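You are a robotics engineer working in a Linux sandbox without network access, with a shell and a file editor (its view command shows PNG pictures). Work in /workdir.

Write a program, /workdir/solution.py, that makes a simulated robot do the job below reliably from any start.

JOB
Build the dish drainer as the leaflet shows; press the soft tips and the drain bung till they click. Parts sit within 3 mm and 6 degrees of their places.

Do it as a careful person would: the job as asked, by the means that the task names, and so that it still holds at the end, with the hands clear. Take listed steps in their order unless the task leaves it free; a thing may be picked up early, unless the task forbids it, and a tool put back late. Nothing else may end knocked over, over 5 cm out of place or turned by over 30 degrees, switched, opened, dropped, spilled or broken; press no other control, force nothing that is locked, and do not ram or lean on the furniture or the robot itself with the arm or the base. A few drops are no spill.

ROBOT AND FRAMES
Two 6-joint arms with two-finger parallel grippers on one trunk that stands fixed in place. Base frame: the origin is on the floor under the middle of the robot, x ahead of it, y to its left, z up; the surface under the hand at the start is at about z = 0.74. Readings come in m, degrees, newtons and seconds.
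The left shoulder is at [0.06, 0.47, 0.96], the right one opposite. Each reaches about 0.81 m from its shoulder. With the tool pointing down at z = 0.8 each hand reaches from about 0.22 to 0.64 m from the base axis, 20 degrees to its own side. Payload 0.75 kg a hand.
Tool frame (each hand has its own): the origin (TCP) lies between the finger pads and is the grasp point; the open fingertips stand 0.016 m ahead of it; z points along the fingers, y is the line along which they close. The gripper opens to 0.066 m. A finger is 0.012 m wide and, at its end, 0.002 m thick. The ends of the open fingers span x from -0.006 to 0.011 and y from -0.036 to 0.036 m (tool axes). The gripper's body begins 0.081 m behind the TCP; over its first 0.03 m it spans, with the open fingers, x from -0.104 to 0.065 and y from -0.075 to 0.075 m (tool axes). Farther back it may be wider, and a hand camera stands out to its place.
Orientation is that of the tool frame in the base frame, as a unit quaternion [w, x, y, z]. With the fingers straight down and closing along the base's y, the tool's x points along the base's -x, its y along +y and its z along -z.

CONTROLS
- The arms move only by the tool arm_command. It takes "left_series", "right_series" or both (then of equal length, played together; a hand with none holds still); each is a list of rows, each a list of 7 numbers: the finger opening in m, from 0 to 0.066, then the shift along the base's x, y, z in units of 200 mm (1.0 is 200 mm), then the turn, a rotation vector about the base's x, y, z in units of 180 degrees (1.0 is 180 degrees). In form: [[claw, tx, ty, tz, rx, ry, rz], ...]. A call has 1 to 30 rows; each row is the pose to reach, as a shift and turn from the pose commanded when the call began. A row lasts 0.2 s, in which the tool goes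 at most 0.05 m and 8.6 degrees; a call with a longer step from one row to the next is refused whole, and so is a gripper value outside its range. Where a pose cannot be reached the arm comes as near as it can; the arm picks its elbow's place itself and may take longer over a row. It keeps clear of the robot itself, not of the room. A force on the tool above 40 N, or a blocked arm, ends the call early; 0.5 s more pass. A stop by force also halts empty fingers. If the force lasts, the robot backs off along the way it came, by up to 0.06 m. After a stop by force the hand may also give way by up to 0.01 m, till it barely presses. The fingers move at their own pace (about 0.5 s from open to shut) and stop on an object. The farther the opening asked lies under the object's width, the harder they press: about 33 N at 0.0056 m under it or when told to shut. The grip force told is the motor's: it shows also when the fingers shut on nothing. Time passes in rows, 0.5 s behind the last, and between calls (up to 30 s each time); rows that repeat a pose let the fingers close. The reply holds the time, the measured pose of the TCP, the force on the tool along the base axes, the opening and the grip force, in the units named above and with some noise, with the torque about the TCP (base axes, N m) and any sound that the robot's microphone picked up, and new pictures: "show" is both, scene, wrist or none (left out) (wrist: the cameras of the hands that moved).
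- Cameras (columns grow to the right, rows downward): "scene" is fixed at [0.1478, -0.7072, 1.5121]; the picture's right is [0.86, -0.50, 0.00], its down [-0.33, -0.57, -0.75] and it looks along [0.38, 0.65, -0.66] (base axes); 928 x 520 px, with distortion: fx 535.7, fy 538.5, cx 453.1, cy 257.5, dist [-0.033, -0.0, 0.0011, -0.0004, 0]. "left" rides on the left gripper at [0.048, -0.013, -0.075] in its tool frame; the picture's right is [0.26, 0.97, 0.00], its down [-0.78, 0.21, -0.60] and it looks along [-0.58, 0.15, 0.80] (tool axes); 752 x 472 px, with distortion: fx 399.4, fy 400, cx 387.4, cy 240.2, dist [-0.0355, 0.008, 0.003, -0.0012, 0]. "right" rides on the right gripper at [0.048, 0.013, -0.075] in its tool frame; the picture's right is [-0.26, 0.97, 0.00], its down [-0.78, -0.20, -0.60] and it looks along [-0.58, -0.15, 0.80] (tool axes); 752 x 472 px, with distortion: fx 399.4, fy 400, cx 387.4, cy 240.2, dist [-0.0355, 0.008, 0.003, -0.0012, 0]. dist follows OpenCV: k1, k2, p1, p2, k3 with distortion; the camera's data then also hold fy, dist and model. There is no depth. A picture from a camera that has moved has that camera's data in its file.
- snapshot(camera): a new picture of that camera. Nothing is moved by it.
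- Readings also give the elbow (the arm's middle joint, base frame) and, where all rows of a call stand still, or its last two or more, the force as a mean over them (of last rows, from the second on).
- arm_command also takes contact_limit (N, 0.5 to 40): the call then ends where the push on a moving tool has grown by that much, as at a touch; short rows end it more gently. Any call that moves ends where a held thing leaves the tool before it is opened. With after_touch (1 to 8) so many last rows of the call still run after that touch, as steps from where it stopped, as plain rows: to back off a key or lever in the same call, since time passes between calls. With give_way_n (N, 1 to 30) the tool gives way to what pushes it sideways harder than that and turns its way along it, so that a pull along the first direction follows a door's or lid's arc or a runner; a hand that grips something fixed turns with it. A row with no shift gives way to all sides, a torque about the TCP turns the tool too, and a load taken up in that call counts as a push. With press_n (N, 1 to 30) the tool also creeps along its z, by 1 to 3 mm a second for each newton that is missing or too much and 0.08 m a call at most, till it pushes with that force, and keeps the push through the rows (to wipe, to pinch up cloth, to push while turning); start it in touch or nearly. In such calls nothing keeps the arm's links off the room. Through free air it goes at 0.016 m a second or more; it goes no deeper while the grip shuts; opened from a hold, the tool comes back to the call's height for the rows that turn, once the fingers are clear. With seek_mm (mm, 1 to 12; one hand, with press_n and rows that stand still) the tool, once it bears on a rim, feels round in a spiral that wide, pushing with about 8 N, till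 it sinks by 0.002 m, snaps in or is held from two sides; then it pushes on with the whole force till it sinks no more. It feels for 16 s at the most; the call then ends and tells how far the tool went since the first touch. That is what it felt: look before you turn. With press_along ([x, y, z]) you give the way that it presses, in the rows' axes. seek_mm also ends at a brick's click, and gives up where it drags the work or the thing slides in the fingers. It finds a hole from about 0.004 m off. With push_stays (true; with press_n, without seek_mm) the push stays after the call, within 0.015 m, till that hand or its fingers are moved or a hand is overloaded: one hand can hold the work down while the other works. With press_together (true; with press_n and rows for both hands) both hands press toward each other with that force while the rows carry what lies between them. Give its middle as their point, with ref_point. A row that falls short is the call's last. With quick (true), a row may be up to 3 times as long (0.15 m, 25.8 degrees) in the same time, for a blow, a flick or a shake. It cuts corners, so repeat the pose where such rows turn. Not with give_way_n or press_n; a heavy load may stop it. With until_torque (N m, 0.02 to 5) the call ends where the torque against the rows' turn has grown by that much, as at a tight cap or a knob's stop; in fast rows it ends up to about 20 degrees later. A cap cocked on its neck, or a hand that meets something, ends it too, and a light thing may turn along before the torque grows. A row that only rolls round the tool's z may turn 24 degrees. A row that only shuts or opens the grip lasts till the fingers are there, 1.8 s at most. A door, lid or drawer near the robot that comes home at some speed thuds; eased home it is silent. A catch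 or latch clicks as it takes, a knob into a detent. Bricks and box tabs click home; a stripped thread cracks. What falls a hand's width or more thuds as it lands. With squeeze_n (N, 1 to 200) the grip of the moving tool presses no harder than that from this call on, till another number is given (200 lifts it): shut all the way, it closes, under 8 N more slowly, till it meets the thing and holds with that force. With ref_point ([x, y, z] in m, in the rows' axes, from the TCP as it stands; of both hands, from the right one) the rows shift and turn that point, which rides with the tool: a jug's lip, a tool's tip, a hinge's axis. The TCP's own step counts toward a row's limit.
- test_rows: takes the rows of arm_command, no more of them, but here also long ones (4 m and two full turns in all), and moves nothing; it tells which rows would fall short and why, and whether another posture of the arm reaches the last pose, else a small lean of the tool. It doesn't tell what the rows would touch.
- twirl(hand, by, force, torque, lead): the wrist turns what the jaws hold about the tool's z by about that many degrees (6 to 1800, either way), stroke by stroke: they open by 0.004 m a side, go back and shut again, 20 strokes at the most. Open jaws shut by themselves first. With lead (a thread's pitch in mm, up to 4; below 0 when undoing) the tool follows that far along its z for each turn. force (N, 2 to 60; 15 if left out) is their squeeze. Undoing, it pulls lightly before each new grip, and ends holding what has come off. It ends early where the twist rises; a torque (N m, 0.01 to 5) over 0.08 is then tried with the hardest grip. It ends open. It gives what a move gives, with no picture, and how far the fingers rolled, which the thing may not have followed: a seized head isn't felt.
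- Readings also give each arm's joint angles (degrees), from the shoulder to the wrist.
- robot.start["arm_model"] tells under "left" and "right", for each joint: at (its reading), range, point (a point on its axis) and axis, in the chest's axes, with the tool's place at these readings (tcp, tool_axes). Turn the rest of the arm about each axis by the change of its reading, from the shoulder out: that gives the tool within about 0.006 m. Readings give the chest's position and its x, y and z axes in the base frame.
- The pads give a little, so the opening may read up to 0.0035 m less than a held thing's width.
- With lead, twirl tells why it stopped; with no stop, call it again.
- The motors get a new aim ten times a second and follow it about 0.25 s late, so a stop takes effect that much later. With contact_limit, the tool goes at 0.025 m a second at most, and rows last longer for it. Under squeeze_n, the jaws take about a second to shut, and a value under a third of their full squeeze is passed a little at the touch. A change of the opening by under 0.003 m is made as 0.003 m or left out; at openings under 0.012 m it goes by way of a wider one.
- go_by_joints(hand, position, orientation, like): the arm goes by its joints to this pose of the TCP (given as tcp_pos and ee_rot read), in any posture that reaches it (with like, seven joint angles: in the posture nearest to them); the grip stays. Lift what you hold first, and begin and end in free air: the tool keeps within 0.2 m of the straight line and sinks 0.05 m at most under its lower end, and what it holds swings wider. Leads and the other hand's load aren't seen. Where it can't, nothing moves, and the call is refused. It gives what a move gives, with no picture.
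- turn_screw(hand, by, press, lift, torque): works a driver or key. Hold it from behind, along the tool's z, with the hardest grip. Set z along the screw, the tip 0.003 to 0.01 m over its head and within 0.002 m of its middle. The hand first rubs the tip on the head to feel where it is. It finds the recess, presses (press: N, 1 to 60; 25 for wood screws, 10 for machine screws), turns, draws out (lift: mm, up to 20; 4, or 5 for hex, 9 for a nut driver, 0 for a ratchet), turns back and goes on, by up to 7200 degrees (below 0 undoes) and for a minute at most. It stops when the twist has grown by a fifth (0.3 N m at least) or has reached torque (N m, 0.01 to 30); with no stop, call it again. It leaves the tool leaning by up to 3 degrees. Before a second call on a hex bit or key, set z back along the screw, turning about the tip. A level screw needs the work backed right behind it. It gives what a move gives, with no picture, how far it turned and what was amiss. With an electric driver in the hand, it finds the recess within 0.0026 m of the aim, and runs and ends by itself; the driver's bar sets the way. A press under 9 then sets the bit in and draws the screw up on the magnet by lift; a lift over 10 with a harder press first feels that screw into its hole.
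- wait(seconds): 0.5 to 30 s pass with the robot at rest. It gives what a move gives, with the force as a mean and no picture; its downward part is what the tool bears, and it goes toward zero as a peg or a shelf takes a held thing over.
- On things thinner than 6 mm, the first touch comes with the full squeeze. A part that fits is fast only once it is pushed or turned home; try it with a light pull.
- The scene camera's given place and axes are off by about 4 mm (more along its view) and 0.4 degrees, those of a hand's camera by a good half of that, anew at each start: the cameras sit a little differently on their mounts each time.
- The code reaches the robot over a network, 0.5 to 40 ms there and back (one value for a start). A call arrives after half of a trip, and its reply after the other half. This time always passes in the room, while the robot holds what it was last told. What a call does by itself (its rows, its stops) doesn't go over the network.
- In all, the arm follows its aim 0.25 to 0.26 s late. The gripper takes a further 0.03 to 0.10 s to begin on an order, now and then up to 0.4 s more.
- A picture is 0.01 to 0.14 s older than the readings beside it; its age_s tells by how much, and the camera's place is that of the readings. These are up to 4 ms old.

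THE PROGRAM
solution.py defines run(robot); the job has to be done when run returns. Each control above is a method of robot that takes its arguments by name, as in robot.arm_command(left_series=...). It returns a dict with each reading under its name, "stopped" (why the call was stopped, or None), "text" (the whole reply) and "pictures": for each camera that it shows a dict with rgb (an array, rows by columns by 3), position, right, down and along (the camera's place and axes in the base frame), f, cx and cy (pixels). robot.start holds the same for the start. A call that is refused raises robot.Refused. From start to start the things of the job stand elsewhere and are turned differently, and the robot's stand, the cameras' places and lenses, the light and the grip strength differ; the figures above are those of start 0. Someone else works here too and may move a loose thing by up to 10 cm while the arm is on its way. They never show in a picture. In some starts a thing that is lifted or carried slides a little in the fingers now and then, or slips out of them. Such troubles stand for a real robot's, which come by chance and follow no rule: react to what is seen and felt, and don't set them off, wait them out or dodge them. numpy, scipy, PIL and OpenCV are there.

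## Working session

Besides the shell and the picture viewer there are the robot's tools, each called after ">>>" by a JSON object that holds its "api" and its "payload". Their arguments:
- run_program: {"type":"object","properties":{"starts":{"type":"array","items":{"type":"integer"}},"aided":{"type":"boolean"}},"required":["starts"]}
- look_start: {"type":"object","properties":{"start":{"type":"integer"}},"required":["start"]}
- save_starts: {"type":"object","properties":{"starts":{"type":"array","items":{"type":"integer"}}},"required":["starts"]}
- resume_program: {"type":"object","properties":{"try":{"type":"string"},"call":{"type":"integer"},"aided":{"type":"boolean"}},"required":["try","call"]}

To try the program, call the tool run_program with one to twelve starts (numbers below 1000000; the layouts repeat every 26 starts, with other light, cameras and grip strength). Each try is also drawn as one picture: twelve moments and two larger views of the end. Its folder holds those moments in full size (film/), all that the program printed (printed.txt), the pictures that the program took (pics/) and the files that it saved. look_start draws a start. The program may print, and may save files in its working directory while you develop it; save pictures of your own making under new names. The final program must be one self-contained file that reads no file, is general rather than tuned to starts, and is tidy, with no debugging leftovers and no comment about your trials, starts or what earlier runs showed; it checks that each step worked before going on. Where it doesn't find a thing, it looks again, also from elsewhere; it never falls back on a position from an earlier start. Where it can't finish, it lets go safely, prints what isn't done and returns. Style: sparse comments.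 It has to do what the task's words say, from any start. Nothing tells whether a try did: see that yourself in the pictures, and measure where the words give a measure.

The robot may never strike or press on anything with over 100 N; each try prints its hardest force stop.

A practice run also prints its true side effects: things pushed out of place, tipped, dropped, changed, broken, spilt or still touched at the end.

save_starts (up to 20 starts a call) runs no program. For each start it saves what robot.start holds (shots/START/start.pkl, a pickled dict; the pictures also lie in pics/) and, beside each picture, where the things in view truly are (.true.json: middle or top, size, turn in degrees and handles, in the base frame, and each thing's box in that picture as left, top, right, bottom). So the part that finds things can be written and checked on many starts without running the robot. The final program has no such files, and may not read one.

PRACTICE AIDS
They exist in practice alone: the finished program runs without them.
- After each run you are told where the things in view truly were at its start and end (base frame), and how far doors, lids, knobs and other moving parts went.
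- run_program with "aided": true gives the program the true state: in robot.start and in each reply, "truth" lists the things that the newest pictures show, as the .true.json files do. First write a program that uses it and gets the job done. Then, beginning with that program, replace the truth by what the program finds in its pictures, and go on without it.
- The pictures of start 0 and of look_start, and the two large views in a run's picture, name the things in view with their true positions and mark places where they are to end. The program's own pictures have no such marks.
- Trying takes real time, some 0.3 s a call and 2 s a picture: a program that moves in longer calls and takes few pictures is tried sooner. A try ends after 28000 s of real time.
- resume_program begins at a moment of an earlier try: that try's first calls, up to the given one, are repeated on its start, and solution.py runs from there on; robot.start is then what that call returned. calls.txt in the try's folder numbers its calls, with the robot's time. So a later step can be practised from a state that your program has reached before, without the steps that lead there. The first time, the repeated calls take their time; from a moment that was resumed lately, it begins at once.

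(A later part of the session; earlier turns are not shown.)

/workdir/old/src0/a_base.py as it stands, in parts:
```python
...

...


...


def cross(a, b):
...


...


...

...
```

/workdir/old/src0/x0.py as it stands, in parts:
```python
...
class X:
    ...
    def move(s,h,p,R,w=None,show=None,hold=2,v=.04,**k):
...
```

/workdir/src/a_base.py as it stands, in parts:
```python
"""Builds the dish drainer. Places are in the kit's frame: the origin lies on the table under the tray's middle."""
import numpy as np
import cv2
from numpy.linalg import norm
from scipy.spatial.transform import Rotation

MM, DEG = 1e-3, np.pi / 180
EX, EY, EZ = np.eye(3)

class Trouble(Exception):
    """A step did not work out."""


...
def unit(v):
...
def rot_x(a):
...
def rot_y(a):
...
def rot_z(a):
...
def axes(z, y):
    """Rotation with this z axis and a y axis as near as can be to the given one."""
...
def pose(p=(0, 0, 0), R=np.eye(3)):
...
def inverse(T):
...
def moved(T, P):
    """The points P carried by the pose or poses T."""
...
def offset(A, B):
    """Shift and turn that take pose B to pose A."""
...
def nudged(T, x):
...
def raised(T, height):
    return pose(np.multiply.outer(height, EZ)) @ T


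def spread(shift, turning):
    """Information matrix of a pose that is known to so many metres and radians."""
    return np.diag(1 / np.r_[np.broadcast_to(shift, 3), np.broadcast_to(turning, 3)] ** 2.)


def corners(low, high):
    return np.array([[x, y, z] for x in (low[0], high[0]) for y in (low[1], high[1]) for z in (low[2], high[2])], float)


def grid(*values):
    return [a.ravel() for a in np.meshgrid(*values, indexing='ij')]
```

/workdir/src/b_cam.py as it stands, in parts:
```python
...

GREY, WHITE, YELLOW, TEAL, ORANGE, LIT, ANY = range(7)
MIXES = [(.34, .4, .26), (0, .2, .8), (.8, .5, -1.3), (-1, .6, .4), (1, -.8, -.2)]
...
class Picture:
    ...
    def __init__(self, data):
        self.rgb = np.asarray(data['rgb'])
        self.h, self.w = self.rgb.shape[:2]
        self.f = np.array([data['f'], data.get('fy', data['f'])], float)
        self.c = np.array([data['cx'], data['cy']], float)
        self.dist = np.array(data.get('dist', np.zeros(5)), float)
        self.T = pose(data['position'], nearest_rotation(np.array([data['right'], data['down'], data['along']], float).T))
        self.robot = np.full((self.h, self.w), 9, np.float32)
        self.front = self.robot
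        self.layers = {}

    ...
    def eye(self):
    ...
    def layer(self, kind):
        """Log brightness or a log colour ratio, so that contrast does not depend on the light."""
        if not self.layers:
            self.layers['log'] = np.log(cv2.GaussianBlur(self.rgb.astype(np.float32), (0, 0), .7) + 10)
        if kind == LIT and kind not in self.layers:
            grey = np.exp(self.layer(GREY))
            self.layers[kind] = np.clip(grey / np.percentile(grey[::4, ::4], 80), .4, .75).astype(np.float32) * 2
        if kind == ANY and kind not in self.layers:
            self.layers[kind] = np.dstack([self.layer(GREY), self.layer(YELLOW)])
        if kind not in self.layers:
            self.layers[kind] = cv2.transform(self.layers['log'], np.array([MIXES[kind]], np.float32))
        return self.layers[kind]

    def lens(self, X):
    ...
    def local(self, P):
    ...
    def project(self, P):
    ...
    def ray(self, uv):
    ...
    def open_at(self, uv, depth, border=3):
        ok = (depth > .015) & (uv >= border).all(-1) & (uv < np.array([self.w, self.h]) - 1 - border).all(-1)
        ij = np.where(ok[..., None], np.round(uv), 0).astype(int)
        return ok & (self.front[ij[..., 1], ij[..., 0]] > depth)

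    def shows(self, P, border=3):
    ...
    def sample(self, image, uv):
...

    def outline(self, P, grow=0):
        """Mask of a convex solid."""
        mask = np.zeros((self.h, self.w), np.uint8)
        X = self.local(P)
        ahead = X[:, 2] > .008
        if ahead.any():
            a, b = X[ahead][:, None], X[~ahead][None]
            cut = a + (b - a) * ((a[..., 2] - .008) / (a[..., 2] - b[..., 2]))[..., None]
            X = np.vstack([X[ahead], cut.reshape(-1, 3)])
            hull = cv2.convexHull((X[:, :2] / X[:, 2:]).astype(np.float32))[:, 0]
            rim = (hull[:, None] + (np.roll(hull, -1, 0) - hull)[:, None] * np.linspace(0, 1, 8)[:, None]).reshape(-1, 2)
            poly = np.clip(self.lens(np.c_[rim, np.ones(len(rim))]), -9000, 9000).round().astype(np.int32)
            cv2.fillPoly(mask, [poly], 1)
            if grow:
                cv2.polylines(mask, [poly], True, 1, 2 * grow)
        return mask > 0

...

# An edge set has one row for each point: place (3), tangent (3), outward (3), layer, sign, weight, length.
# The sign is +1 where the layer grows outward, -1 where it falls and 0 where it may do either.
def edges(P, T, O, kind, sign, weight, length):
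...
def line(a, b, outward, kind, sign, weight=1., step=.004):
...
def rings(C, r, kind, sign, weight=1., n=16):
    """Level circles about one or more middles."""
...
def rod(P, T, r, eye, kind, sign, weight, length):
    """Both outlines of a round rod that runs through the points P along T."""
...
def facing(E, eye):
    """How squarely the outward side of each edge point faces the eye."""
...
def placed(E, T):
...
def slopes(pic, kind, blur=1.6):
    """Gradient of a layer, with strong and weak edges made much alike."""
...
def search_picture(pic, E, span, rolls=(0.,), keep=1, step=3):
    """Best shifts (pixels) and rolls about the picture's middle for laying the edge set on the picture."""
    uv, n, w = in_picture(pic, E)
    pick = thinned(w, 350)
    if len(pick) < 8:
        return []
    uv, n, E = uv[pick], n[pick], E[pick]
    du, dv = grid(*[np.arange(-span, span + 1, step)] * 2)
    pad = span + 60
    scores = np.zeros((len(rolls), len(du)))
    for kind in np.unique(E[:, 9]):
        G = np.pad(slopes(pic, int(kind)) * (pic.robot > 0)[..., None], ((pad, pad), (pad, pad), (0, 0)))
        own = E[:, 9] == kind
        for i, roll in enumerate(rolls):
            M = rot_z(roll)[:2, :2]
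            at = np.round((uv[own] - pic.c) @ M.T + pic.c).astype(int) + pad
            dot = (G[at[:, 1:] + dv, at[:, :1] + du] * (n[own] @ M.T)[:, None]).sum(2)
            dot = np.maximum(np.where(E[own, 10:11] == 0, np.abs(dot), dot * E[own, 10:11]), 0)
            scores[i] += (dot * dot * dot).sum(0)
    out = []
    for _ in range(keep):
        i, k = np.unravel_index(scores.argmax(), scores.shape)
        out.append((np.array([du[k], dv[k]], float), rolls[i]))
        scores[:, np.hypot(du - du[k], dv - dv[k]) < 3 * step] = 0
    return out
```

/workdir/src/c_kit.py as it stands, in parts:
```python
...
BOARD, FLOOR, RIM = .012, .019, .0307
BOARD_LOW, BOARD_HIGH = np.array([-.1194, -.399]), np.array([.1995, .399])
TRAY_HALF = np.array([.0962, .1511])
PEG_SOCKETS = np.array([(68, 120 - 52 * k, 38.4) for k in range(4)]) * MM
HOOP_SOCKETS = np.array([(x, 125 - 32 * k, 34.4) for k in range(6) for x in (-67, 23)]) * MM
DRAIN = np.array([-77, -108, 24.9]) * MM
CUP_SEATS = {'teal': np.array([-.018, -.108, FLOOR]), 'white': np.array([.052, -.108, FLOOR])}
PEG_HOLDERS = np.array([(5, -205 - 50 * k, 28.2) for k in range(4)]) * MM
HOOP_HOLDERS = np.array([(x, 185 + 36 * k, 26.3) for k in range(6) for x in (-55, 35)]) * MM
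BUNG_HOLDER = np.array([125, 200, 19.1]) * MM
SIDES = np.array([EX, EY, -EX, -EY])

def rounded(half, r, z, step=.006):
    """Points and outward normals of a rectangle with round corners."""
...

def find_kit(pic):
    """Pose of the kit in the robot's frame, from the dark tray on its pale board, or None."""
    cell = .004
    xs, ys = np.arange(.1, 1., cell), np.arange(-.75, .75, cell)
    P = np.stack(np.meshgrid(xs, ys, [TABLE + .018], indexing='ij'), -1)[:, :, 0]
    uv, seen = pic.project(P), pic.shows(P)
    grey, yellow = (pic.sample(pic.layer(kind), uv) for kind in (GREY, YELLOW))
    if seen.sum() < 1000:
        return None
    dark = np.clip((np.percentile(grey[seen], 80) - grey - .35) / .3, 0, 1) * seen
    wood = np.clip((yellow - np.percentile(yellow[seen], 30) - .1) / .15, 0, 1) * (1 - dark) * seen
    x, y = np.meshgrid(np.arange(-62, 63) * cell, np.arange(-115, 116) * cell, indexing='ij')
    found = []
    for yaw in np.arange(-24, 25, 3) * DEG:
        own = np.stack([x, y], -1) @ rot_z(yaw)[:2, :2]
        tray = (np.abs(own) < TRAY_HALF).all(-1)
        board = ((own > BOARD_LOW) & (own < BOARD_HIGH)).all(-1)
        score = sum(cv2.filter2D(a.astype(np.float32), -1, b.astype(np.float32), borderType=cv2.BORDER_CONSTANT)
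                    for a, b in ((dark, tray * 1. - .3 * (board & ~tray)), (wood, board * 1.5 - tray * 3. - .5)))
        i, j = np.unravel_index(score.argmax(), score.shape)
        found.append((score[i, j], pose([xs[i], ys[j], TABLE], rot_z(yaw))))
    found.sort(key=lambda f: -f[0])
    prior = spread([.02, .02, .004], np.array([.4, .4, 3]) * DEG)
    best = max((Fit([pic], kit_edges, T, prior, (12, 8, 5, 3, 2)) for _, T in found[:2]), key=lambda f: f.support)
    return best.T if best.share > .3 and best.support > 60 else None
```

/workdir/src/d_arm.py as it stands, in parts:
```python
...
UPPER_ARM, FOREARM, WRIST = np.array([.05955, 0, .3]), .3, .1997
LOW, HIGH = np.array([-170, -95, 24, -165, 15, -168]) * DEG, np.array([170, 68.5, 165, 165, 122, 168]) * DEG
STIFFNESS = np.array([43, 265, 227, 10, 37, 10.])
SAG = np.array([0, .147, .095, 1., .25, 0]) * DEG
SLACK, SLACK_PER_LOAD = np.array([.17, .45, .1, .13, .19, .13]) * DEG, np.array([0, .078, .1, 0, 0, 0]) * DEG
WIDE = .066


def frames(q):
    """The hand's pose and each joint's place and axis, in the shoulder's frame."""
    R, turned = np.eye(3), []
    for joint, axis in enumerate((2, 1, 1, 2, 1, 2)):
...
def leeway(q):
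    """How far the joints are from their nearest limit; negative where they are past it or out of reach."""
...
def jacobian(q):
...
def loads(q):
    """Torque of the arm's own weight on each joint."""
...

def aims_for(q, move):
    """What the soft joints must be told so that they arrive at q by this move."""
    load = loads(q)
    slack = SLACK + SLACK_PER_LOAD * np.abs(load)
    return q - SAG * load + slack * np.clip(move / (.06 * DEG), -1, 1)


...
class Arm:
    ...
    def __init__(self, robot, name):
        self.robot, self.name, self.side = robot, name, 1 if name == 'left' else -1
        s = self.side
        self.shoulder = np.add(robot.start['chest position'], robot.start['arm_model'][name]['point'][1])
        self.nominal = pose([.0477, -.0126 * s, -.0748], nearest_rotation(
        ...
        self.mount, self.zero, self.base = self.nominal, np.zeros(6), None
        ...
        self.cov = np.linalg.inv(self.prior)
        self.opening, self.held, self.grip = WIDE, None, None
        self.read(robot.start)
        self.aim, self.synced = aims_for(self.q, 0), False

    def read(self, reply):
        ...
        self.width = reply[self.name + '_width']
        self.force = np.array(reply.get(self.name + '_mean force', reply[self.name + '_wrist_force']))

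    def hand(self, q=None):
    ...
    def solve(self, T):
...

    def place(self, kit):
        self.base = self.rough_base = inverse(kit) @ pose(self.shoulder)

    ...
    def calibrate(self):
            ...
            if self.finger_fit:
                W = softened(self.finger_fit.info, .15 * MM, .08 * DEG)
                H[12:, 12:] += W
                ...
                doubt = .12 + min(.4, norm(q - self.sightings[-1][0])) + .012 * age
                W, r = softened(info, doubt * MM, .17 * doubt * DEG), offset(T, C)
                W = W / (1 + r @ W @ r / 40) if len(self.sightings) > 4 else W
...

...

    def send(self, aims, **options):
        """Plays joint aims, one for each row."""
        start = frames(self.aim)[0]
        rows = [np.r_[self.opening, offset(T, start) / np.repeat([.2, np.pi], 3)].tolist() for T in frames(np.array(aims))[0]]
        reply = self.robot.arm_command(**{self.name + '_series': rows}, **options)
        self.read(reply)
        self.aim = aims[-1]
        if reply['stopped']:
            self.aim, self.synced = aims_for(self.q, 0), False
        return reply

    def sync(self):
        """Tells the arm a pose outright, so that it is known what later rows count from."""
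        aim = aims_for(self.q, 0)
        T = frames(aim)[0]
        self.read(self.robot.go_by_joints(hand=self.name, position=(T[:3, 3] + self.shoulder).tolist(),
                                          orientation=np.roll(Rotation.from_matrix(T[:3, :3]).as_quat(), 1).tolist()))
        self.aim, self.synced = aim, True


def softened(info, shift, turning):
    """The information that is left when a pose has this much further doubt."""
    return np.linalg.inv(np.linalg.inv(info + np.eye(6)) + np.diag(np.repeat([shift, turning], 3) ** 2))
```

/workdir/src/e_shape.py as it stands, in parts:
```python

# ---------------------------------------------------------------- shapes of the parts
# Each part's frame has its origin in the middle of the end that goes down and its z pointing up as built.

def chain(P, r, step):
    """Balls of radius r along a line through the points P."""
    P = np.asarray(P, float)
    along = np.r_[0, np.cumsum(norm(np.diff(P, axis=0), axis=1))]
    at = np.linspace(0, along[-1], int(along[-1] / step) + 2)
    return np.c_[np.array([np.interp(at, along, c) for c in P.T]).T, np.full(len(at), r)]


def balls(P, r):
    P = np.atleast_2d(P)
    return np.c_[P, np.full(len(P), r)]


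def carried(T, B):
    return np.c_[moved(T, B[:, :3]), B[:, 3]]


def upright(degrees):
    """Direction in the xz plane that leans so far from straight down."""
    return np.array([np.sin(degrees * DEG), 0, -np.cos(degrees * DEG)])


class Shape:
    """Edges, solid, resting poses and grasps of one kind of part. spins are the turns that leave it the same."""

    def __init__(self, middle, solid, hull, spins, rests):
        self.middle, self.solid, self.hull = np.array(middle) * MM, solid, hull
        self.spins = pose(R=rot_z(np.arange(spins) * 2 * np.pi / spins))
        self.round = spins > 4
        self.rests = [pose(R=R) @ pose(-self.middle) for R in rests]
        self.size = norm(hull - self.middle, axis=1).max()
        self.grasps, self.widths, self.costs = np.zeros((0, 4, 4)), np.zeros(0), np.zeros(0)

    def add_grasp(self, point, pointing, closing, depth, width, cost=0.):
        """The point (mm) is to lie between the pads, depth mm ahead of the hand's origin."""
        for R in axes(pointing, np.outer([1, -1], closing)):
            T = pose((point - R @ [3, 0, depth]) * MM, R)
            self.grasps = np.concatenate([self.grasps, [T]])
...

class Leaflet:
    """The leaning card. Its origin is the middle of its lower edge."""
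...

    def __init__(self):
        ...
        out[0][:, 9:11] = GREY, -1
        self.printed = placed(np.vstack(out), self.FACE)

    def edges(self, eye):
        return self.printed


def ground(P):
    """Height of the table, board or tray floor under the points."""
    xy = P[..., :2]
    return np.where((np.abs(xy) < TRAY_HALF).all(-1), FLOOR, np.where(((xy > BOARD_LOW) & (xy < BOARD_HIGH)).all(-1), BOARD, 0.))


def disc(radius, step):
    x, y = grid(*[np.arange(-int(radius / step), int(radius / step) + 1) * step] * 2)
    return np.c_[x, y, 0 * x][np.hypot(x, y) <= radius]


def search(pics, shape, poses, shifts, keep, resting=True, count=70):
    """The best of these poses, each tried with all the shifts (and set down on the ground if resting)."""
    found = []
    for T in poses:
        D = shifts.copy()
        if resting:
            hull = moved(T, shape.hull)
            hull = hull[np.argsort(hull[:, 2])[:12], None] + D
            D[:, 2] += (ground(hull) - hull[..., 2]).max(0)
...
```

```bash
cd /workdir && python3 - <<'E'
import re
s=open('src/a_base.py').read()
s=s.replace("import numpy as np\nimport cv2\nfrom numpy.linalg import norm\n","import copy\nimport functools\n\nimport cv2\nimport numpy as np\nfrom numpy.linalg import norm\nfrom scipy.sparse.csgraph import dijkstra\nfrom scipy.spatial import cKDTree\n")
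s=s.replace('''def spread(shift, turning):''','''def backed(T, way):
    return T @ pose(np.multiply.outer(way, -EZ))


def spread(shift, turning):''')
s=s.replace('''def corners(low, high):
    return np.array([[x, y, z] for x in (low[0], high[0]) for y in (low[1], high[1]) for z in (low[2], high[2])], float)


def grid(*values):
    return [a.ravel() for a in np.meshgrid(*values, indexing='ij')]
''','''def softened(info, doubt):
    """The information that is left when a pose has this further doubt, itself given as information."""
    return np.linalg.inv(np.linalg.inv(info + np.eye(6)) + np.linalg.inv(doubt))


def taken_at(info, point):
    """Information that holds for a turn about this point, for a turn about the origin instead."""
    A = np.eye(6)
    A[:3, 3:] = np.cross(np.eye(3), point).T
    return A.T @ info @ A


def grid(*values):
    return [a.ravel() for a in np.meshgrid(*values, indexing='ij')]


def disc(radius, step):
    x, y = grid(*[np.arange(-int(radius / step), int(radius / step) + 1) * step] * 2)
    return np.c_[x, y, 0 * x][np.hypot(x, y) <= radius]


# Things take up room as balls (x, y, z, radius) or as convex solids with eight corners.

def balls(P, r):
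    P = np.reshape(P, (-1, 3))
    return np.c_[P, np.full(len(P), r)]


def chain(P, r, step):
    """Balls along a line through the points P."""
    P = np.asarray(P, float)
    along = np.r_[0, np.cumsum(norm(np.diff(P, axis=0), axis=1))]
    at = np.linspace(0, along[-1], int(along[-1] / step) + 2)
    return balls(np.array([np.interp(at, along, c) for c in P.T]).T, r)


def carried(T, B):
    return np.c_[moved(T, B[:, :3]), B[:, 3]]


def corners(low, high):
    return np.array([[x, y, z] for x in (low[0], high[0]) for y in (low[1], high[1]) for z in (low[2], high[2])], float)


def wedge(a, b):
    """The solid between two rectangles, each given as x from, x to, y from, y to and z in mm."""
    return np.array([(r[i], r[j], r[4]) for i in (0, 1) for j in (2, 3) for r in (a, b)]) * MM


def faces(solids):
    """Outward normals and offsets of the solids' faces."""
    a, b, c = (solids[:, list(k)] for k in ((0, 4, 0, 2, 0, 1), (1, 5, 1, 3, 2, 3), (2, 6, 4, 6, 4, 5)))
    n = unit(np.cross(b - a, c - a))
    n *= np.sign((n * (a - solids.mean(1, keepdims=True))).sum(2, keepdims=True))
    return n.astype(np.float32), -(n * a).sum(2, keepdims=True).astype(np.float32)


def skin(solids, step):
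    """Points along the solids' edges."""
    P = [np.linspace(C[i], C[i + bit], int(norm(C[i] - C[i + bit]) / step) + 2) for C in solids for bit in (1, 2, 4) for i in range(8) if not i & bit]
    return np.unique(np.vstack(P).round(6), axis=0)


def gap(solids, P):
    """How far each point is at least from all the solids."""
    flat = np.ascontiguousarray(P.reshape(-1, 3).T, np.float32)
    least = np.full(flat.shape[1], 9, np.float32)
    for n, d in zip(*faces(solids)):
        least = np.minimum(least, (n @ flat + d).max(0))
    return least.reshape(P.shape[:-1])


def struck(solids, eye, rays, grow=0.):
    """For each ray, at how many times its length it first meets a solid; 9 if it meets none."""
    first = np.full(len(rays), 9, np.float32)
    rays = np.ascontiguousarray(rays.T, np.float32)
    for n, d in zip(*faces(solids)):
        slope = n @ rays + 1e-9
        t = (grow - n @ eye.astype(np.float32)[:, None] - d) / slope
        enter, leave = np.where(slope < 0, t, -9).max(0), np.where(slope < 0, 9, t).min(0)
        first = np.where((enter < leave) & (enter > 0), np.minimum(first, enter), first)
    return first
''')
open('src/a_base.py','w').write(s)

s=open('src/b_cam.py').read()
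s=s.replace("""        self.robot = np.full((self.h, self.w), 9, np.float32)
        self.front = self.robot
""","""        self.front = self.covered = np.full((self.h // 2 + 1, self.w // 2 + 1), 9, np.float32)
""")
s=s.replace("""        ij = np.where(ok[..., None], np.round(uv), 0).astype(int)
""","""        ij = np.where(ok[..., None], uv / 2 + .5, 0).astype(int)
""")
a=s.index("    def outline(self"); b=s.index("# An edge set has")
s=s[:a]+'''    def cover(self, solids):
        """These solids hide what lies behind them for good."""
        rays = self.ray(np.stack(np.meshgrid(np.arange(0, self.w + 4, 4), np.arange(0, self.h + 4, 4)), -1) + 1.)
        seen = [C for C in solids if (self.local(C)[:, 2] > .02).any()]
        depth = struck(np.array(seen), self.eye, (rays / (rays @ self.T[:3, 2:3])).reshape(-1, 3), .0012).reshape(rays.shape[:2])
        self.front = self.covered = depth.repeat(2, 0).repeat(2, 1)[:self.h // 2 + 1, :self.w // 2 + 1]

    def hide(self, B):
        """These balls hide what lies behind them until the next call."""
        X = self.local(B[:, :3])
        uv = self.lens(X)
        size = B[:, 3] * self.f[0] * norm(X, axis=1) / np.maximum(X[:, 2], .02) ** 2 + 1.5
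        near = (X[:, 2] > .02) & (np.abs(uv - self.c) < self.c + 30 + size[:, None]).all(1)
        front = np.full_like(self.covered, 9)
        for (u, v), r, depth in sorted(zip(uv[near].tolist(), size[near].tolist(), X[near, 2].tolist()), key=lambda b: -b[2]):
            cv2.circle(front, (round(u * 4), round(v * 4)), round(r * 4), depth + .002, -1, shift=3)
        self.front = np.minimum(front, self.covered)

    def seen_from(self, T):
        """The same picture, placed in the frame T."""
        twin = copy.copy(self)
        twin.T = inverse(T) @ self.T
        return twin


'''+s[b:]
s=s.replace("""        G = np.pad(slopes(pic, int(kind)) * (pic.robot > 0)[..., None], ((pad, pad), (pad, pad), (0, 0)))""","""        G = np.pad(slopes(pic, int(kind)) * free, ((pad, pad), (pad, pad), (0, 0)))""")
s=s.replace("""    pad = span + 60
""","""    pad, free = span + 60, cv2.resize(cv2.erode(pic.front, None), (pic.w, pic.h))[..., None] > .2
""")
open('src/b_cam.py','w').write(s)

s=open('src/c_kit.py').read()
s=s.replace("SIDES = np","DIVIDER_HOLDER = np.array([130, 290, 35]) * MM\nSIDES = np")
s=s.replace('''def find_kit(pic):''','''def ground(P):
    """Height of the table, board or tray floor under the points."""
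    xy = P[..., :2]
    return np.where((np.abs(xy) < TRAY_HALF).all(-1), FLOOR, np.where(((xy > BOARD_LOW) & (xy < BOARD_HIGH)).all(-1), BOARD, 0.))


def fixtures():
    """Balls that fill the rim, sockets, rails and holders."""
    P, O = rounded(TRAY_HALF, .0128, RIM, .005)
    out = [balls(P - O * .002 - EZ * .002, .0028), balls((P - O * .002 - EZ * .011)[::2], .0055)]
    for tops, r in ((PEG_SOCKETS, .009), (HOOP_SOCKETS, .007), (DRAIN, .0104), (PEG_HOLDERS, .009), (HOOP_HOLDERS, .007), (BUNG_HOLDER, .01)):
        out += [balls(rings(tops - EZ * .002, r - .002, 0, 0, n=8)[:, :3], .0028), balls(tops - EZ * (r + .001), r)]
    for seat in CUP_SEATS.values():
        out += [chain(seat + o * .0286 + np.outer([-.017, .017], np.cross(EZ, o)) + EZ * .009, .0028, .005) for o in SIDES]
    x, y, z = grid(np.linspace(-.023, .023, 9), (-.0045, .0045), (-.003, -.011, -.019))
    return np.vstack(out + [balls(DIVIDER_HOLDER + np.c_[x, y, z], .004)])


def find_kit(pic):''')
open('src/c_kit.py','w').write(s)

s=open('src/d_arm.py').read()
s=s.replace("np.array([170, 68.5, 165, 165, 122, 168])","np.array([170, 68.5, 160, 165, 108, 168])")
s=s.replace("WIDE = .066\n","""WIDE = .066
FINGER = np.array([wedge((-1.6, 8.4, 0, 2.2, 16.7), (-22, 21, 0, 27, -40)), wedge((-26, 29, 4, 27, -40), (-26, 29, 6, 27, -72))])
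PALM = np.array([corners(low, high) for low, high in (((-38, -76, -104), (32, 76, -70)), ((30, -25, -96), (65, 25, -69)),
                                                      ((-118, -30, -137), (-30, 30, -92)), ((-30, -30, -225), (30, 30, -100)))]) * MM
LINK = .036
""")
s=s.replace('''def aims_for(q, move):
    """What the soft joints must be told so that they arrive at q by this move."""
    load = loads(q)
    slack = SLACK + SLACK_PER_LOAD * np.abs(load)
    return q - SAG * load + slack * np.clip(move / (.06 * DEG), -1, 1)
''','''def aims_for(q, move, bias=np.zeros((2, 6))):
    """What the soft joints must be told so that they arrive at q by this move."""
    load, way = loads(q), np.clip(move / (.05 * DEG), -1, 1)
    return q - SAG * load + (SLACK + SLACK_PER_LOAD * np.abs(load)) * way + (bias[0] * (1 - way) + bias[1] * (1 + way)) / 2


def rows_between(a, b):
    """How many rows at top speed the hand needs from joint angles a to b."""
    T = frames(np.linspace(a, b, 7))[0]
    turning = np.arccos(np.clip(((T[1:, ..., :3, :3] * T[:-1, ..., :3, :3]).sum((-1, -2)) - 1) / 2, -1, 1))
    return np.maximum(norm(np.diff(T[..., :3, 3], axis=0), axis=-1) / .046, turning / .14).max(0) * 6


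@functools.lru_cache(64)
def gripper(opening):
    """The gripper's solids and points on their edges, in the hand's frame."""
    finger = FINGER + EY * opening / 2
    fingers = np.concatenate([finger, finger * [1, -1, 1]])
    return np.concatenate([fingers, PALM]), np.vstack([skin(fingers[::2], .014), skin(fingers[1::2], .03), skin(PALM, .04)])
''')
s=s.replace("""        self.opening, self.held, self.grip = WIDE, None, None
        self.read(robot.start)
        self.aim, self.synced = aims_for(self.q, 0), False
""","""        self.opening, self.held, self.grip, self.grip_info = WIDE, None, None, None
        self.read(robot.start)
        self.aim, self.bias, self.clicks = aims_for(self.q, 0), np.zeros((2, 6)), 0
        self.synced = False
""")
s=s.replace("""        self.force = np.array(reply.get(self.name + '_mean force', reply[self.name + '_wrist_force']))
""","")
s=s.replace("softened(self.finger_fit.info, .15 * MM, .08 * DEG)","softened(self.finger_fit.info, spread(.15 * MM, .08 * DEG))")
s=s.replace("softened(info, doubt * MM, .17 * doubt * DEG)","softened(info, spread(doubt * MM, .17 * doubt * DEG))")
s=s.replace('''    def place(self, kit):''','''    def bones(self, q):
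        """Places of the shoulder, elbow and wrist."""
        return moved(self.base, frames(q + self.zero)[1][..., 1:4, :])

    def solids(self, q=None, opening=None):
        q = self.q if q is None else q
        opening = round(self.width if opening is None else opening, 3)
        P = self.bones(q)
        across = np.cross(P[1] - P[0], P[2] - P[1])
        links = [moved(pose(a, axes(b - a, across)), corners([-LINK] * 3, (LINK, LINK, norm(b - a) + LINK / 2))) for a, b in zip(P, P[1:])]
        return np.concatenate([moved(self.hand(q), gripper(opening)[0]), links])

    def place(self, kit):''')
a=s.index("    def send(self, aims")
s=s[:a]+'''    def send(self, aims, **options):
        """Plays joint aims, one for each row; too long steps are split."""
        aims = np.vstack([self.aim, aims])
        counts = np.ceil(rows_between(aims[:-1], aims[1:]) * .95 + 1e-6).astype(int)
        aims = np.vstack([np.linspace(a, b, n + 1)[1:] for a, b, n in zip(aims, aims[1:], counts)])
        for first in range(0, len(aims), 30):
            start, piece = frames(self.aim)[0], aims[first:first + 30]
            rows = [np.r_[self.opening, offset(T, start) / np.repeat([.2, np.pi], 3)].tolist() for T in frames(piece)[0]]
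            reply = self.robot.arm_command(**{self.name + '_series': rows}, **(options if first + 30 >= len(aims) else {}))
            self.read(reply)
            self.aim = piece[-1]
            self.clicks += 'click' in reply['text']
            if reply['stopped']:
                self.aim, self.synced = aims_for(self.q, 0), False
                break
        return reply

    def sync(self):
        """Tells the arm a pose outright, so that it is known what later rows count from."""
        aim = aims_for(self.q, 0)
        T = frames(aim)[0]
        self.read(self.robot.go_by_joints(hand=self.name, position=(T[:3, 3] + self.shoulder).tolist(),
                                          orientation=np.roll(Rotation.from_matrix(T[:3, :3]).as_quat(), 1).tolist()))
        self.aim, self.synced = aim, True

    def follow(self, path, pace=1., free=True, **options):
        """Goes from one set of joint angles to the next and eases to a halt. Free moves teach it the joints' friction."""
        aims = []
        for a, b in zip([self.q] + path, path):
            steps = np.linspace(0, 1, int(rows_between(a, b) / pace) + 2)
            if b is path[-1]:
                steps = np.r_[steps[:-1], 1 - steps[1] * np.array([.4, .1] if len(steps) > 2 else []), 1, 1]
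            aims.append(aims_for(a + np.outer(steps, b - a), b - a, self.bias))
        reply = self.send(np.vstack(aims), **options)
        if reply['stopped']:
            raise Trouble(f'the {self.name} arm was stopped: {reply["stopped"]}')
        if free:
            self.learn(self.q - a, b - a)
        return reply

    def learn(self, made, meant):
        spare = np.clip(self.aim - aims_for(self.q, meant), -.6 * DEG, .6 * DEG)
        for joint in np.nonzero((np.abs(meant) > .05 * DEG) | (np.abs(made) > .05 * DEG))[0]:
            self.bias[int(meant[joint] > 0), joint] = spare[joint]

    def reach(self, T):
        q = self.solve(T)
        if leeway(q) < -3 * DEG or np.abs(q - self.q).max() > 1.2:
            raise Trouble(f'the {self.name} arm cannot reach on')
        return q

    def slide(self, T, pace=.25, free=True, **options):
        """Takes the hand to the pose T in a straight line."""
        start = self.hand()
        way = offset(T, start)
        steps = np.linspace(0, 1, int(max(norm(way[:3]) / .046, norm(way[3:]) / .14) / pace) + 2)
        steps = np.r_[steps[:-1], [1 - steps[1] / 3] * (len(steps) > 2), 1]
        self.reach(T)
        Q = np.array([self.reach(nudged(start, way * s)) for s in steps])
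        meant = np.gradient(Q, steps, axis=0)
        reply = self.send(aims_for(Q, meant, self.bias)[np.r_[:len(Q), -1]], **options)
        if reply['stopped']:
            raise Trouble(f'the {self.name} arm was stopped: {reply["stopped"]}')
        if free:
            self.learn(self.q - Q[0], meant[-1])
        return reply

    def settle(self, T, point=np.zeros(3), within=.0005):
        """Brings the hand to the pose T till this point of it is near enough to its place."""
        for _ in range(4):
            miss = moved(self.hand(), point) - moved(T, point)
            note('   settle', miss * 1e3, self.bias.ravel() / DEG)  #D
            if norm(miss * [1, 1, .6]) < within:
                break
            self.slide(T)

    def push(self, T, force):
        """Leans on the work at the hand pose T with about this force, straight down."""
        q = self.reach(T)
        give = jacobian(q)[:3].T @ (-EZ * force) / STIFFNESS
        aim = aims_for(q, self.reach(raised(T, -.004)) - q, self.bias) + give
        return self.send(np.linspace(self.aim, aim, 4)[[1, 2, 3, 3]])

    def ease(self):
        """Stops leaning."""
        self.send([aims_for(self.q, 0, self.bias)] * 2)

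    def open(self, opening, **options):
        self.opening = min(opening, WIDE)
        self.send([self.aim] * 3, **options)
'''
open('src/d_arm.py','w').write(s)

s=open('src/e_shape.py').read()
a=s.index("def chain(P"); b=s.index("def upright(")
s=s[:a]+s[b:]
a=s.index("def ground(P)"); b=s.index("def search(")
s=s[:a]+s[b:]
open('src/e_shape.py','w').write(s)
E
grep -n "def softened" src/*.py
```

```text
src/a_base.py:120:def softened(info, doubt):
```

```bash
cd /workdir && python3 - <<'E'
s=open('src/e_shape.py').read()
a=s.index("class Leaflet:")
head='''

# ---------------------------------------------------------------- shapes of the parts
# Each part's frame has its origin in the middle of the end that goes down and its z pointing up as built.

PLAY = .012


def leaning(degrees):
    """Direction in the xz plane that leans so far from straight down."""
    return np.array([np.sin(degrees * DEG), 0, -np.cos(degrees * DEG)])


class Shape:
    """Edges, solid, resting poses and grasps of one kind of part; spins are the turns that leave it the same.
    It may be set down in its first few rests (lays) to change the grasp, or else be passed from hand to hand."""
    lays, tint, core = 0, None, .004

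    def __init__(self, middle, solid, hull, spins, rests):
        self.middle, self.solid, self.hull = np.array(middle) * MM, solid, hull
        self.spins = pose(R=rot_z(np.arange(spins) * 2 * np.pi / spins))
        self.rests = [pose(R=R) @ pose(-self.middle) for R in rests]
        self.size = norm(hull - self.middle, axis=1).max()
        self.grasps, self.widths, self.costs = np.zeros((0, 4, 4)), np.zeros(0), np.zeros(0)

    def add_grasp(self, point, pointing, closing, depth, width, cost=0.):
        """The point (mm) is to lie between the pads, depth mm ahead of the hand's origin."""
        for R in axes(pointing, np.outer([1, -1], closing)):
            T = pose((point - R @ [3, 0, depth]) * MM, R)
            P = moved(inverse(backed(T, np.array([0, .02, .04]))), self.solid[:, :3])
            if (gap(gripper(min(width * MM + PLAY, WIDE))[0], P) - self.solid[:, 3]).min() > .003:
                self.grasps = np.concatenate([self.grasps, [T]])
                self.widths, self.costs = np.r_[self.widths, width * MM], np.r_[self.costs, cost]

    def yaws(self, rest, step):
        """The resting pose turned about the vertical, without turns that look alike."""
        period = 2 * np.pi / len(self.spins) if abs(rest[2, 2]) > .99 else 2 * np.pi
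        return pose(R=rot_z(np.arange(0, period - 1e-6, period if period < .3 else step))) @ rest

    def set_down(self, T):
        """The poses T, raised or lowered till they touch the ground."""
        hull = moved(T, self.hull)
        return raised(T, (ground(hull) - hull[..., 2]).max(-1))


class Turned(Shape):
    """A part that is round about z. Its outline (radius, height in mm) runs from the bottom's middle to the top's."""

    def __init__(self, outline, layer, solid, rests):
        self.outline, self.layer = np.array(outline, float) * MM, layer
        hull = np.vstack([rings(EZ * z, r, 0, 0, n=10)[:, :3] for r, z in self.outline[1:-1]])
        super().__init__((0, 0, outline[-1][1] / 2), solid, hull, 24, [rot_y(a * DEG) for a in rests])

    def add_stubby_grasps(self, high, low):
        """Across the body from either end, and by both ends."""
        for lean in (0, 20, 35, 45, 55, 65, 78, 90, 102, 115, 125, 135, 160, 180):
            for depth, cost in ((10.5, 0), (13.5, .5)):
                self.add_grasp((0, 0, high if lean < 70 else low if lean > 110 else (high + low) / 2), leaning(lean), EY, depth, 18, cost)
        for depth in (12, 14.5):
            self.add_grasp(self.middle / MM, EX, EZ, depth, self.outline[-1, 1] / MM, .7)

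    def contains(self, P):
        r, z = self.outline.T
        return np.hypot(P[..., 0], P[..., 1]) < np.interp(P[..., 2], z + np.arange(len(z)) * 1e-9, r, 0, 0) - .0004

    def edges(self, eye):
        r, z = self.outline.T
        N = unit(np.c_[np.diff(z), -np.diff(r)])
        far, side = np.hypot(eye[0], eye[1]), np.arctan2(eye[1], eye[0])
        need = N[:, 0] * r[:-1] - N[:, 1] * (eye[2] - z[:-1])
        out = []
        for i in np.nonzero(np.abs(need) < N[:, 0] * far)[0]:
            for a in side + np.arccos(need[i] / (N[i, 0] * far)) * np.array([1, -1]):
                o = np.array([np.cos(a), np.sin(a), 0])
                out.append(line(o * r[i] + EZ * z[i], o * r[i + 1] + EZ * z[i + 1], o * N[i, 0] + EZ * N[i, 1], self.layer, -1, step=.002))
        for i in range(1, len(N)):
            if N[i - 1, 0] * N[i, 1] > N[i - 1, 1] * N[i, 0]:
                E = rings(EZ * z[i], r[i], self.layer, -1, n=28)
                ahead = E[:, 6:9] @ eye
                E[:, 6:9] = unit(E[:, 6:9] * (N[i - 1, 0] + N[i, 0]) + EZ * (N[i - 1, 1] + N[i, 1]))
                out.append(E[(N[i - 1, 0] * ahead > need[i - 1]) != (N[i, 0] * ahead > need[i])])
        E = np.vstack(out)
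        sight = E[:, None, :3] + unit(eye - E[:, :3])[:, None] * np.arange(-.024, .0241, .002)[:, None]
        return E[~self.contains(sight).any(1)]


class Tip(Turned):
    name, lays, tint, core = 'tip', 2, (TEAL, .4), .006

    def __init__(self):
        super().__init__([(0, 0), (7.6, 0), (9, 1.4), (9, 16.4), (5, 20), (0, 20)], TEAL, balls([(0, 0, .007), (0, 0, .012)], .0097), (0, 90, 139, 180))
        self.add_stubby_grasps(11.5, 7.5)

    def edges(self, eye):
        if unit(eye)[2] > -.2:
            return super().edges(eye)
        bore, mouth = rings(EZ * .0012, .0049, GREY, 1, 1.2, 20), rings((0, 0, 0), .0062, GREY, 1, 1.2, 20)
        sight = eye - bore[:, :3]
        shown = norm((bore[:, :3] - sight * .0012 / sight[:, 2:])[:, :2], axis=1) < .0062
        return np.vstack([super().edges(eye), bore[shown], mouth[~shown]])


class Bung(Turned):
    name, lays, tint, core = 'bung', 1, (ORANGE, .55), .006

    def __init__(self):
        super().__init__([(0, 0), (4.8, 0), (5.8, 1.2), (5.8, 7.8), (7.2, 7.8), (8.8, 9.3), (8.8, 22.8), (7.3, 25), (0, 25)], ORANGE,
                         np.array([(0, 0, .005, .0063), (0, 0, .015, .0097), (0, 0, .018, .0097)]), (90, 180))
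        self.add_stubby_grasps(18.5, 15)


class Peg(Turned):
    name, tint, core, BAND = 'peg', (ORANGE, .3), .004, (.088, .096)

    def __init__(self):
        super().__init__([(0, 0), (4, 0), (5, 1), (5, 99), (4, 100), (0, 100)], ORANGE, chain([(0, 0, .004), (0, 0, .096)], .0054, .005), (90,))
        for lean in (20, 35, 45, 55, 65, 80, 90, 105, 120):
            for height, cost in ((86, 0), (68, .05), (50, .2), (36, .4)):
                self.add_grasp((0, 0, height), leaning(lean), EY, 7, 10, cost)
                if 75 < lean < 110:
                    self.add_grasp((0, 0, height), leaning(lean), EY, 13.5, 10, cost + 1)

    def edges(self, eye):
        E = super().edges(eye)
        E[(E[:, 2] > self.BAND[0]) & (E[:, 2] < self.BAND[1]), 9] = TEAL
        out = [E]
        for z, sign in zip(self.BAND, (1, -1)):
            E = rings(EZ * z, .005, TEAL, sign, 2, 28)
            out.append(E[facing(E, eye) > .35])
            out[-1][:, 6:9] = EZ
        return np.vstack(out)


class Hoop(Shape):
    name, WIRE, HALF, TOP, BEND = 'hoop', .003, .045, .0886, .022

    def __init__(self):
        a = np.linspace(0, np.pi / 2, 9)
        half = np.vstack([(self.HALF, 0, 0), np.c_[self.HALF + self.BEND * (np.cos(a) - 1), 0 * a, self.TOP + self.BEND * (np.sin(a) - 1)]])
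        solid = chain(np.vstack([half, half[::-1] * [-1, 1, 1]]), self.WIRE, .004)
        self.path, self.ways = solid[:, :3], unit(np.gradient(solid[:, :3], axis=0))
        hull = np.vstack([self.path[np.r_[:len(solid):6, -1]] + self.WIRE * d for d in (EY, -EY)])
        super().__init__((0, 0, 52), solid, hull, 2, [rot_x(np.pi / 2)])
        for lean, bearing in zip(*grid((0, 15, 30, 40, 50, 60, 75, 90), range(-90, 91, 15))):
            pointing = rot_z(bearing * DEG) @ leaning(lean)
            if abs(pointing[0]) < .8 and (lean or not bearing):
                closing = unit(np.cross(pointing, EX))
                self.add_grasp((0, 0, self.TOP / MM), pointing, closing, 8, 6, closing[2] ** 2 + pointing[0] ** 2)

    def edges(self, eye):
        ends = [line(c - d * .002, c + d * .002, -EZ, ANY, 0, 2, .001) for c in self.path[[0, -1]] for d in [unit(np.cross(eye - c, EZ))]]
        for E in ends:
            sight = eye - E[0, :3]
            E[:, :3] += unit(sight * [1, 1, 0]) * np.sign(sight[2]) * .002
        return np.vstack([rod(self.path[1:-1], self.ways[1:-1], self.WIRE, eye, ANY, 0, 1., .004)] + ends)


class Cup(Shape):
    """The teal cup has ribs on the walls at +x and -x, which take the divider."""
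    lays, core, HALF, HEIGHT, CORNER, WALL, SLOTS = 2, .02, .026, .085, .006, .0025, np.arange(2, 7) * .01

    def __init__(self, ribbed):
        self.ribbed, self.layer = ribbed, (TEAL, -1) if ribbed else (ANY, 0)
        self.name, self.tint = ('teal cup', (TEAL, .4)) if ribbed else ('white cup', (SLITS, .12))
        self.rim, self.out = rounded(np.full(2, self.HALF), self.CORNER, 0, .005)
        solid = [balls(self.rim - self.out * .0015 + EZ * (self.HEIGHT - .0015), .002), balls((self.rim - self.out * .003)[::2] + EZ * .003, .004),
                 balls(np.c_[tuple(grid((-.017, 0, .017), (-.017, 0, .017), np.linspace(.01, .068, 5)))], .0095)]
        solid += [chain([c + EZ * .005, c + EZ * .08], .0045, .007) for c in corners((-.0213, -.0213, 0), (.0213, .0213, 0))[::2]]
        hull = np.c_[tuple(grid(np.linspace(-.026, .026, 4), np.linspace(-.026, .026, 4), (0, self.HEIGHT)))]
        super().__init__((0, 0, 42.5), np.vstack(solid), hull, 2 if ribbed else 4, [np.eye(3), rot_y(np.pi / 2), rot_y(np.pi)])
        for closing in (EY, EX)[:1 + ribbed]:
            for lean in (0, 20, 35, 45, 55, 65, 80, 90, 110, 130, 160, 180):
                for height, cost in ((72, 0), (58, .2)) if lean < 100 else ((20, 0), (40, .2)):
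                    self.add_grasp((0, 0, height), axes(EZ, closing) @ leaning(lean), closing, 6, 52, cost)

    def edges(self, eye):
        along, out = np.cross(EZ, self.out), []
        seen = ((eye - self.rim) * self.out).sum(1) > 0
        for z, up in ((.0005, -1), (self.HEIGHT, 1)):
            E = edges(self.rim + EZ * z, along, unit(self.out + EZ * up), *self.layer, .55 + .15 * up, .004)
            out.append(E[seen != ((eye[2] - z) * up > 0)])
        for c in corners(np.r_[[self.CORNER - self.HALF] * 2, 0], np.r_[[self.HALF - self.CORNER] * 2, 0])[::2]:
            E = rod(c + np.outer(np.linspace(.004, .081, 16), EZ), EZ, self.CORNER, eye, *self.layer, .7, .005)
            out.append(E[(E[:, 6:8] * c[:2] >= 0).all(1)])
        if unit(eye - EZ * self.HEIGHT)[2] > .2:
            out.append(edges(self.rim - self.out * self.WALL + EZ * self.HEIGHT, along, self.out, GREY, 1, .7, .004)[seen])
        u, z, s = grid(np.linspace(-.013, .013, 6), self.SLOTS, (-1, 1))
        ends, level = grid((-1, 1), self.SLOTS)
        layer = TEAL if self.ribbed else GREY
        for o in SIDES:
            if unit(eye - o * self.HALF - EZ * .04) @ o > .25:
                t = np.cross(EZ, o)
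                out.append(edges(o * self.HALF + np.outer(u, t) + np.outer(z + s * .002, EZ), t, np.outer(s, EZ), layer, 1, 1, .005))
                out.append(edges(o * self.HALF + np.outer(ends * .0165, t) + np.outer(level, EZ), EZ, np.outer(ends, t), layer, 1, 1, .003))
        return np.vstack(out)

    def ribs(self, pics, T):
        """How much more the walls at x look ribbed than those at y."""
        u, z = grid(np.linspace(-.009, .009, 25), np.linspace(.068, .08, 7))
        rough = [[], []]
        for pic in pics:
            for k, o in enumerate(SIDES):
                P = o * .021 + np.outer(u, np.cross(EZ, o)) + np.outer(z, EZ)
                sight = moved(inverse(T), pic.eye) - P
                at_rim = P + sight * ((self.HEIGHT - z) / np.maximum(sight[:, 2], 1e-6))[:, None]
                if (np.abs(at_rim[:, :2]) < .0235).all() and unit(sight[0]) @ o < -.15 and pic.shows(moved(T, P)).all():
                    profile = pic.sample(pic.layer(GREY), pic.project(moved(T, P))).reshape(25, 7).mean(1)
                    rough[k % 2].append(np.std(profile - np.polyval(np.polyfit(u[::7], profile, 2), u[::7])))
        return rough


class Divider(Shape):
    name, tint, core = 'divider', (ORANGE, .55), .015
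    OUTLINE = np.array([(22, 0), (22, 80), (13.5, 80), (13.5, 102), (-13.5, 102), (-13.5, 80), (-22, 80), (-22, 0), (22, 0)]) * MM

    def __init__(self):
        self.rim = np.insert(self.OUTLINE, 1, 0, axis=1)
        inner = np.c_[tuple(grid(np.linspace(-.015, .015, 7), [0], np.linspace(.008, .073, 12)))]
        tab = np.c_[tuple(grid((-.006, 0, .006), [0], (.08, .087, .094)))]
        solid = np.vstack([chain(self.rim * [.95, 1, .98] + EZ * .001, .002, .004), balls(inner, .0025), balls(tab, .0025)])
        super().__init__((0, 0, 48), solid, np.vstack([self.rim + EY * .0015, self.rim - EY * .0015]), 2, [rot_x(np.pi / 2)])
        for lean in (0, 20, 35, 45, 55, 65, 80, 90, 105, 120):
            for point, cost in (((0, 0, 95), 0), ((-4, 0, 62), .2), ((-8, 0, 45), .2), ((-8, 0, 25), .5)):
                self.add_grasp(point, leaning(lean), EY, 9, 3, cost)

    def edges(self, eye):
        out = []
        for a, b in zip(self.rim, self.rim[1:]):
            o = unit(np.cross(b - a, -EY))
            face = EY * np.sign(eye[1]) * (-1 if (eye - a) @ o > 0 else 1)
            out.append(line(a + (b - a) * .03 + face * .0015, b - (b - a) * .03 + face * .0015, o + face, ORANGE, -1, step=.003))
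        return np.vstack(out)


'''
s=head+s[a:]
s=s.replace("""        self.printed = placed(np.vstack(out), self.FACE)
""","""        self.printed = placed(np.vstack(out), self.FACE)
        self.solid = moved(self.FACE, corners((-.212, -.01, -.06), (.212, .303, .002)))
""")
open('src/e_shape.py','w').write(s)
s=open('src/b_cam.py').read()
s=s.replace("LIT, ANY = range(7)","LIT, ANY, SLITS = range(8)")
s=s.replace("""        if kind == ANY and kind not in self.layers:""","""        if kind == SLITS and kind not in self.layers:
            dark = cv2.morphologyEx(self.layer(GREY), cv2.MORPH_BLACKHAT, np.ones((7, 7), np.uint8))
            self.layers[kind] = cv2.blur(dark, (7, 7))
        if kind == ANY and kind not in self.layers:""")
open('src/b_cam.py','w').write(s)
s=open('src/a_base.py').read()
s=s.replace("return pose(np.multiply.outer(height, EZ)) @ T","return pose(np.multiply.outer(height, EZ)) @ T")
s=s.replace('''class Trouble(Exception):''','''def note(*words): pass  #D
class Trouble(Exception):''')
open('src/a_base.py','w').write(s)
E
cat > src/f_room.py <<'E'


# ---------------------------------------------------------------- keeping clear of things

class Part:
    """A part, its pose T (None while it is lost) and the seat that it is built into."""

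    def __init__(self, shape, T=None):
        self.shape, self.T, self.seat = shape, T, None
        self.info = spread(.004, 10 * DEG)
        self.sure = False

    @property
    def middle(self):
        return moved(self.T, self.shape.middle)


class Room:
    def __init__(self, arms, kit):
        self.arms, self.parts, self.fixed, self.wary = arms, [], fixtures(), True
        self.floors = np.array([corners((-.34, -.7, -.3), (.5, .7, 0)), corners(np.r_[BOARD_LOW, -.1], np.r_[BOARD_HIGH, BOARD]),
                                corners(np.r_[-TRAY_HALF, -.1], np.r_[TRAY_HALF, FLOOR])])
        robot = np.array([corners((-.3, -.7, 0), (.18, .7, .85)), corners((-.3, -.3, 0), (.14, .3, 2))])
        self.walls = np.concatenate([[corners((.44, -1, 0), (1, 1, 2)), corners((-1, .62, 0), (1, 1, 2))], moved(inverse(kit), robot.reshape(-1, 3)).reshape(-1, 8, 3)])
        self.leaflet = corners((.18, -.34, 0), (.44, .34, .28))

    def other(self, arm):
        return self.arms[arm is self.arms[0]]

    def things(self, *without):
        """Balls of the parts, those in the hands included."""
        for arm in self.arms:
            if arm.held:
                arm.held.T = arm.hand() @ arm.grip
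        return np.vstack([np.zeros((0, 4))] + [carried(p.T, p.shape.solid) for p in self.parts if p.T is not None and p not in without])

    def clearance(self, arm, Q, opening, without=(), loaded=True, other=None, berth=.012):
        """How far the arm stays from everything at the joint angles Q, up to 30 mm.
        other gives the other arm's solids, if not those that it has now; it is given a further berth."""
        other = self.other(arm).solids() if other is None else other
        H, bones = arm.hand(Q), arm.bones(Q)
        solids, points = gripper(round(opening, 3))
        B = np.vstack([self.fixed, self.things(arm.held, *without)] + [balls(skin(other[:-2], .025), berth)] * (len(other) > 0)) if len(other) else \
            np.vstack([self.fixed, self.things(arm.held, *without)])
        middle = moved(H, EZ * -.08)
        B = B[((B[:, :3] > middle.min(0) - .2) & (B[:, :3] < middle.max(0) + .2)).all(1)]
        least = np.full(len(Q), .03)
        for first in range(0, len(Q), 200):
            X = moved(inverse(H[first:first + 200]).astype(np.float32), B[:, :3])
            i, j = np.nonzero((X[..., 2] < .06) & (X[..., 2] > -.26) & (np.abs(X[..., 1]) < .12) & (np.abs(X[..., 0] + .025) < .135))
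            np.minimum.at(least, first + i, gap(solids, X[i, j]) - B[j, 3])
        along = np.linspace(0, 1, 8)[:, None]
        own = [(bones[:, 1:2] + (bones[:, 2:] - bones[:, 1:2]) * along, np.full(8, LINK))]
        if arm.held and loaded:
            own.append((moved(H @ arm.grip, arm.held.shape.solid[:, :3]), arm.held.shape.solid[:, 3]))
        tree = cKDTree(np.vstack([B[:, :3], EZ * 9]))
        for P, r in own:
            d, j = tree.query(P, 3, distance_upper_bound=r.max() + .04)
            least = np.minimum(least, (d - np.r_[B[:, 3], 0, 0][j] - r[:, None]).min((1, 2)))
        fixed = np.concatenate([self.floors, self.walls, [self.leaflet]] + [[corners((-.34, -.62, 0), (.3, .62, .125))]] * self.wary)
        for P, r in own + [(moved(H, points), 0)]:
            least = np.minimum(least, (gap(fixed, P) - r).min(1))
            if len(other):
                least = np.minimum(least, (gap(other, P) - r).min(1) - berth)
        return least

    def path(self, arm, goal, opening, margin=.014, **options):
        """Joint angles by way of which the arm gets to the goal, or None."""
        ends = np.array([arm.q, goal])
        spare = np.minimum(self.clearance(arm, ends, opening, **options) - .003, margin)
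        tips = arm.hand(ends)[:, :3, 3]
        nodes = [ends, [arm.park]] + [ends + (arm.park - ends) * s for s in (.25, .5)]
        for up, back in ((.04, 0), (.09, 0), (.15, 0), (.03, .05), (.08, .08)):
            nodes.append(arm.solve(raised(backed(arm.hand(ends), back), up)))
        nodes = np.vstack(nodes)
        nodes = np.vstack([nodes, (nodes[:, None] + nodes[None, :2]).reshape(-1, 6) / 2 - np.array([0, .25, 0, 0, 0, 0])])
        nodes = nodes[(leeway(nodes) > 0) | (np.arange(len(nodes)) < 2)]
        nodes = nodes[(self.clearance(arm, nodes, opening, **options) > margin * .7) | (np.arange(len(nodes)) < 2)]
        length = rows_between(*np.broadcast_arrays(nodes[:, None], nodes[None])) + 3
        tried = set()
        while len(tried) < 60:
            before = dijkstra(length, indices=1, return_predecessors=True)[1]
            way = [0]
            while way[-1] > 1 or len(way) == 1:
                way.append(before[way[-1]])
            if way[-1] < 0:
                break
            for a, b in zip(way, way[1:]):
                if (a, b) not in tried:
                    tried.add((a, b))
                    Q = np.linspace(nodes[a], nodes[b], int(np.abs(nodes[b] - nodes[a]) @ [.7, .6, .5, .2, .3, .13] / .016) + 3)
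                    need = (spare + .25 * norm(arm.hand(Q)[:, None, :3, 3] - tips, axis=2)).min(1)
                    if (self.clearance(arm, Q, opening, **options) < np.minimum(need, margin)).any():
                        length[a, b] = length[b, a] = 0
                        break
            else:
                return list(nodes[way[1:]])
        return None
E
python3 - <<'E'
s=open('/workdir/src/f_room.py').read()
s=s.replace("""        B = np.vstack([self.fixed, self.things(arm.held, *without)] + [balls(skin(other[:-2], .025), berth)] * (len(other) > 0)) if len(other) else \\
            np.vstack([self.fixed, self.things(arm.held, *without)])
""","""        B = np.vstack([self.fixed, self.things(arm.held, *without), balls(skin(other[:-2], .025), berth)])
""")
open('/workdir/src/f_room.py','w').write(s)
s=open('/workdir/src/a_base.py').read()
a=s.index("def skin("); b=s.index("def gap(")
s=s[:a]+'''def skin(solids, step):
    """Points along the solids' edges."""
    first, second = np.array([(i, i + bit) for bit in (1, 2, 4) for i in range(8) if not i & bit]).T
    a, way = solids[:, first].reshape(-1, 3), (solids[:, second] - solids[:, first]).reshape(-1, 3)
    count = (norm(way, axis=1) / step).astype(int)
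    edge, k = np.nonzero(np.arange(count.max(initial=0)) < count[:, None])
    return np.vstack([solids.reshape(-1, 3), a[edge] + way[edge] * ((k + 1) / (count[edge] + 1))[:, None]])


'''+s[b:]
open('/workdir/src/a_base.py','w').write(s)
E
cat > t.py <<'E'
from dev import *
for S in (Tip,Bung,Peg,Hoop,lambda:Cup(True),lambda:Cup(False),Divider):
    t=time.time(); s=S(); print(s.name,len(s.grasps),len(s.solid),len(s.hull),round(time.time()-t,2))
print(len(fixtures()),len(gripper(.03)[1]))
E
python3 t.py
```

```text
tip 60 2 40 0.01
bung 60 3 70 0.01
peg 96 20 40 0.02
hoop 158 64 24 0.03
teal cup 96 171 32 0.02
white cup 48 171 32 0.01
divider 78 165 18 0.01
724 184
```

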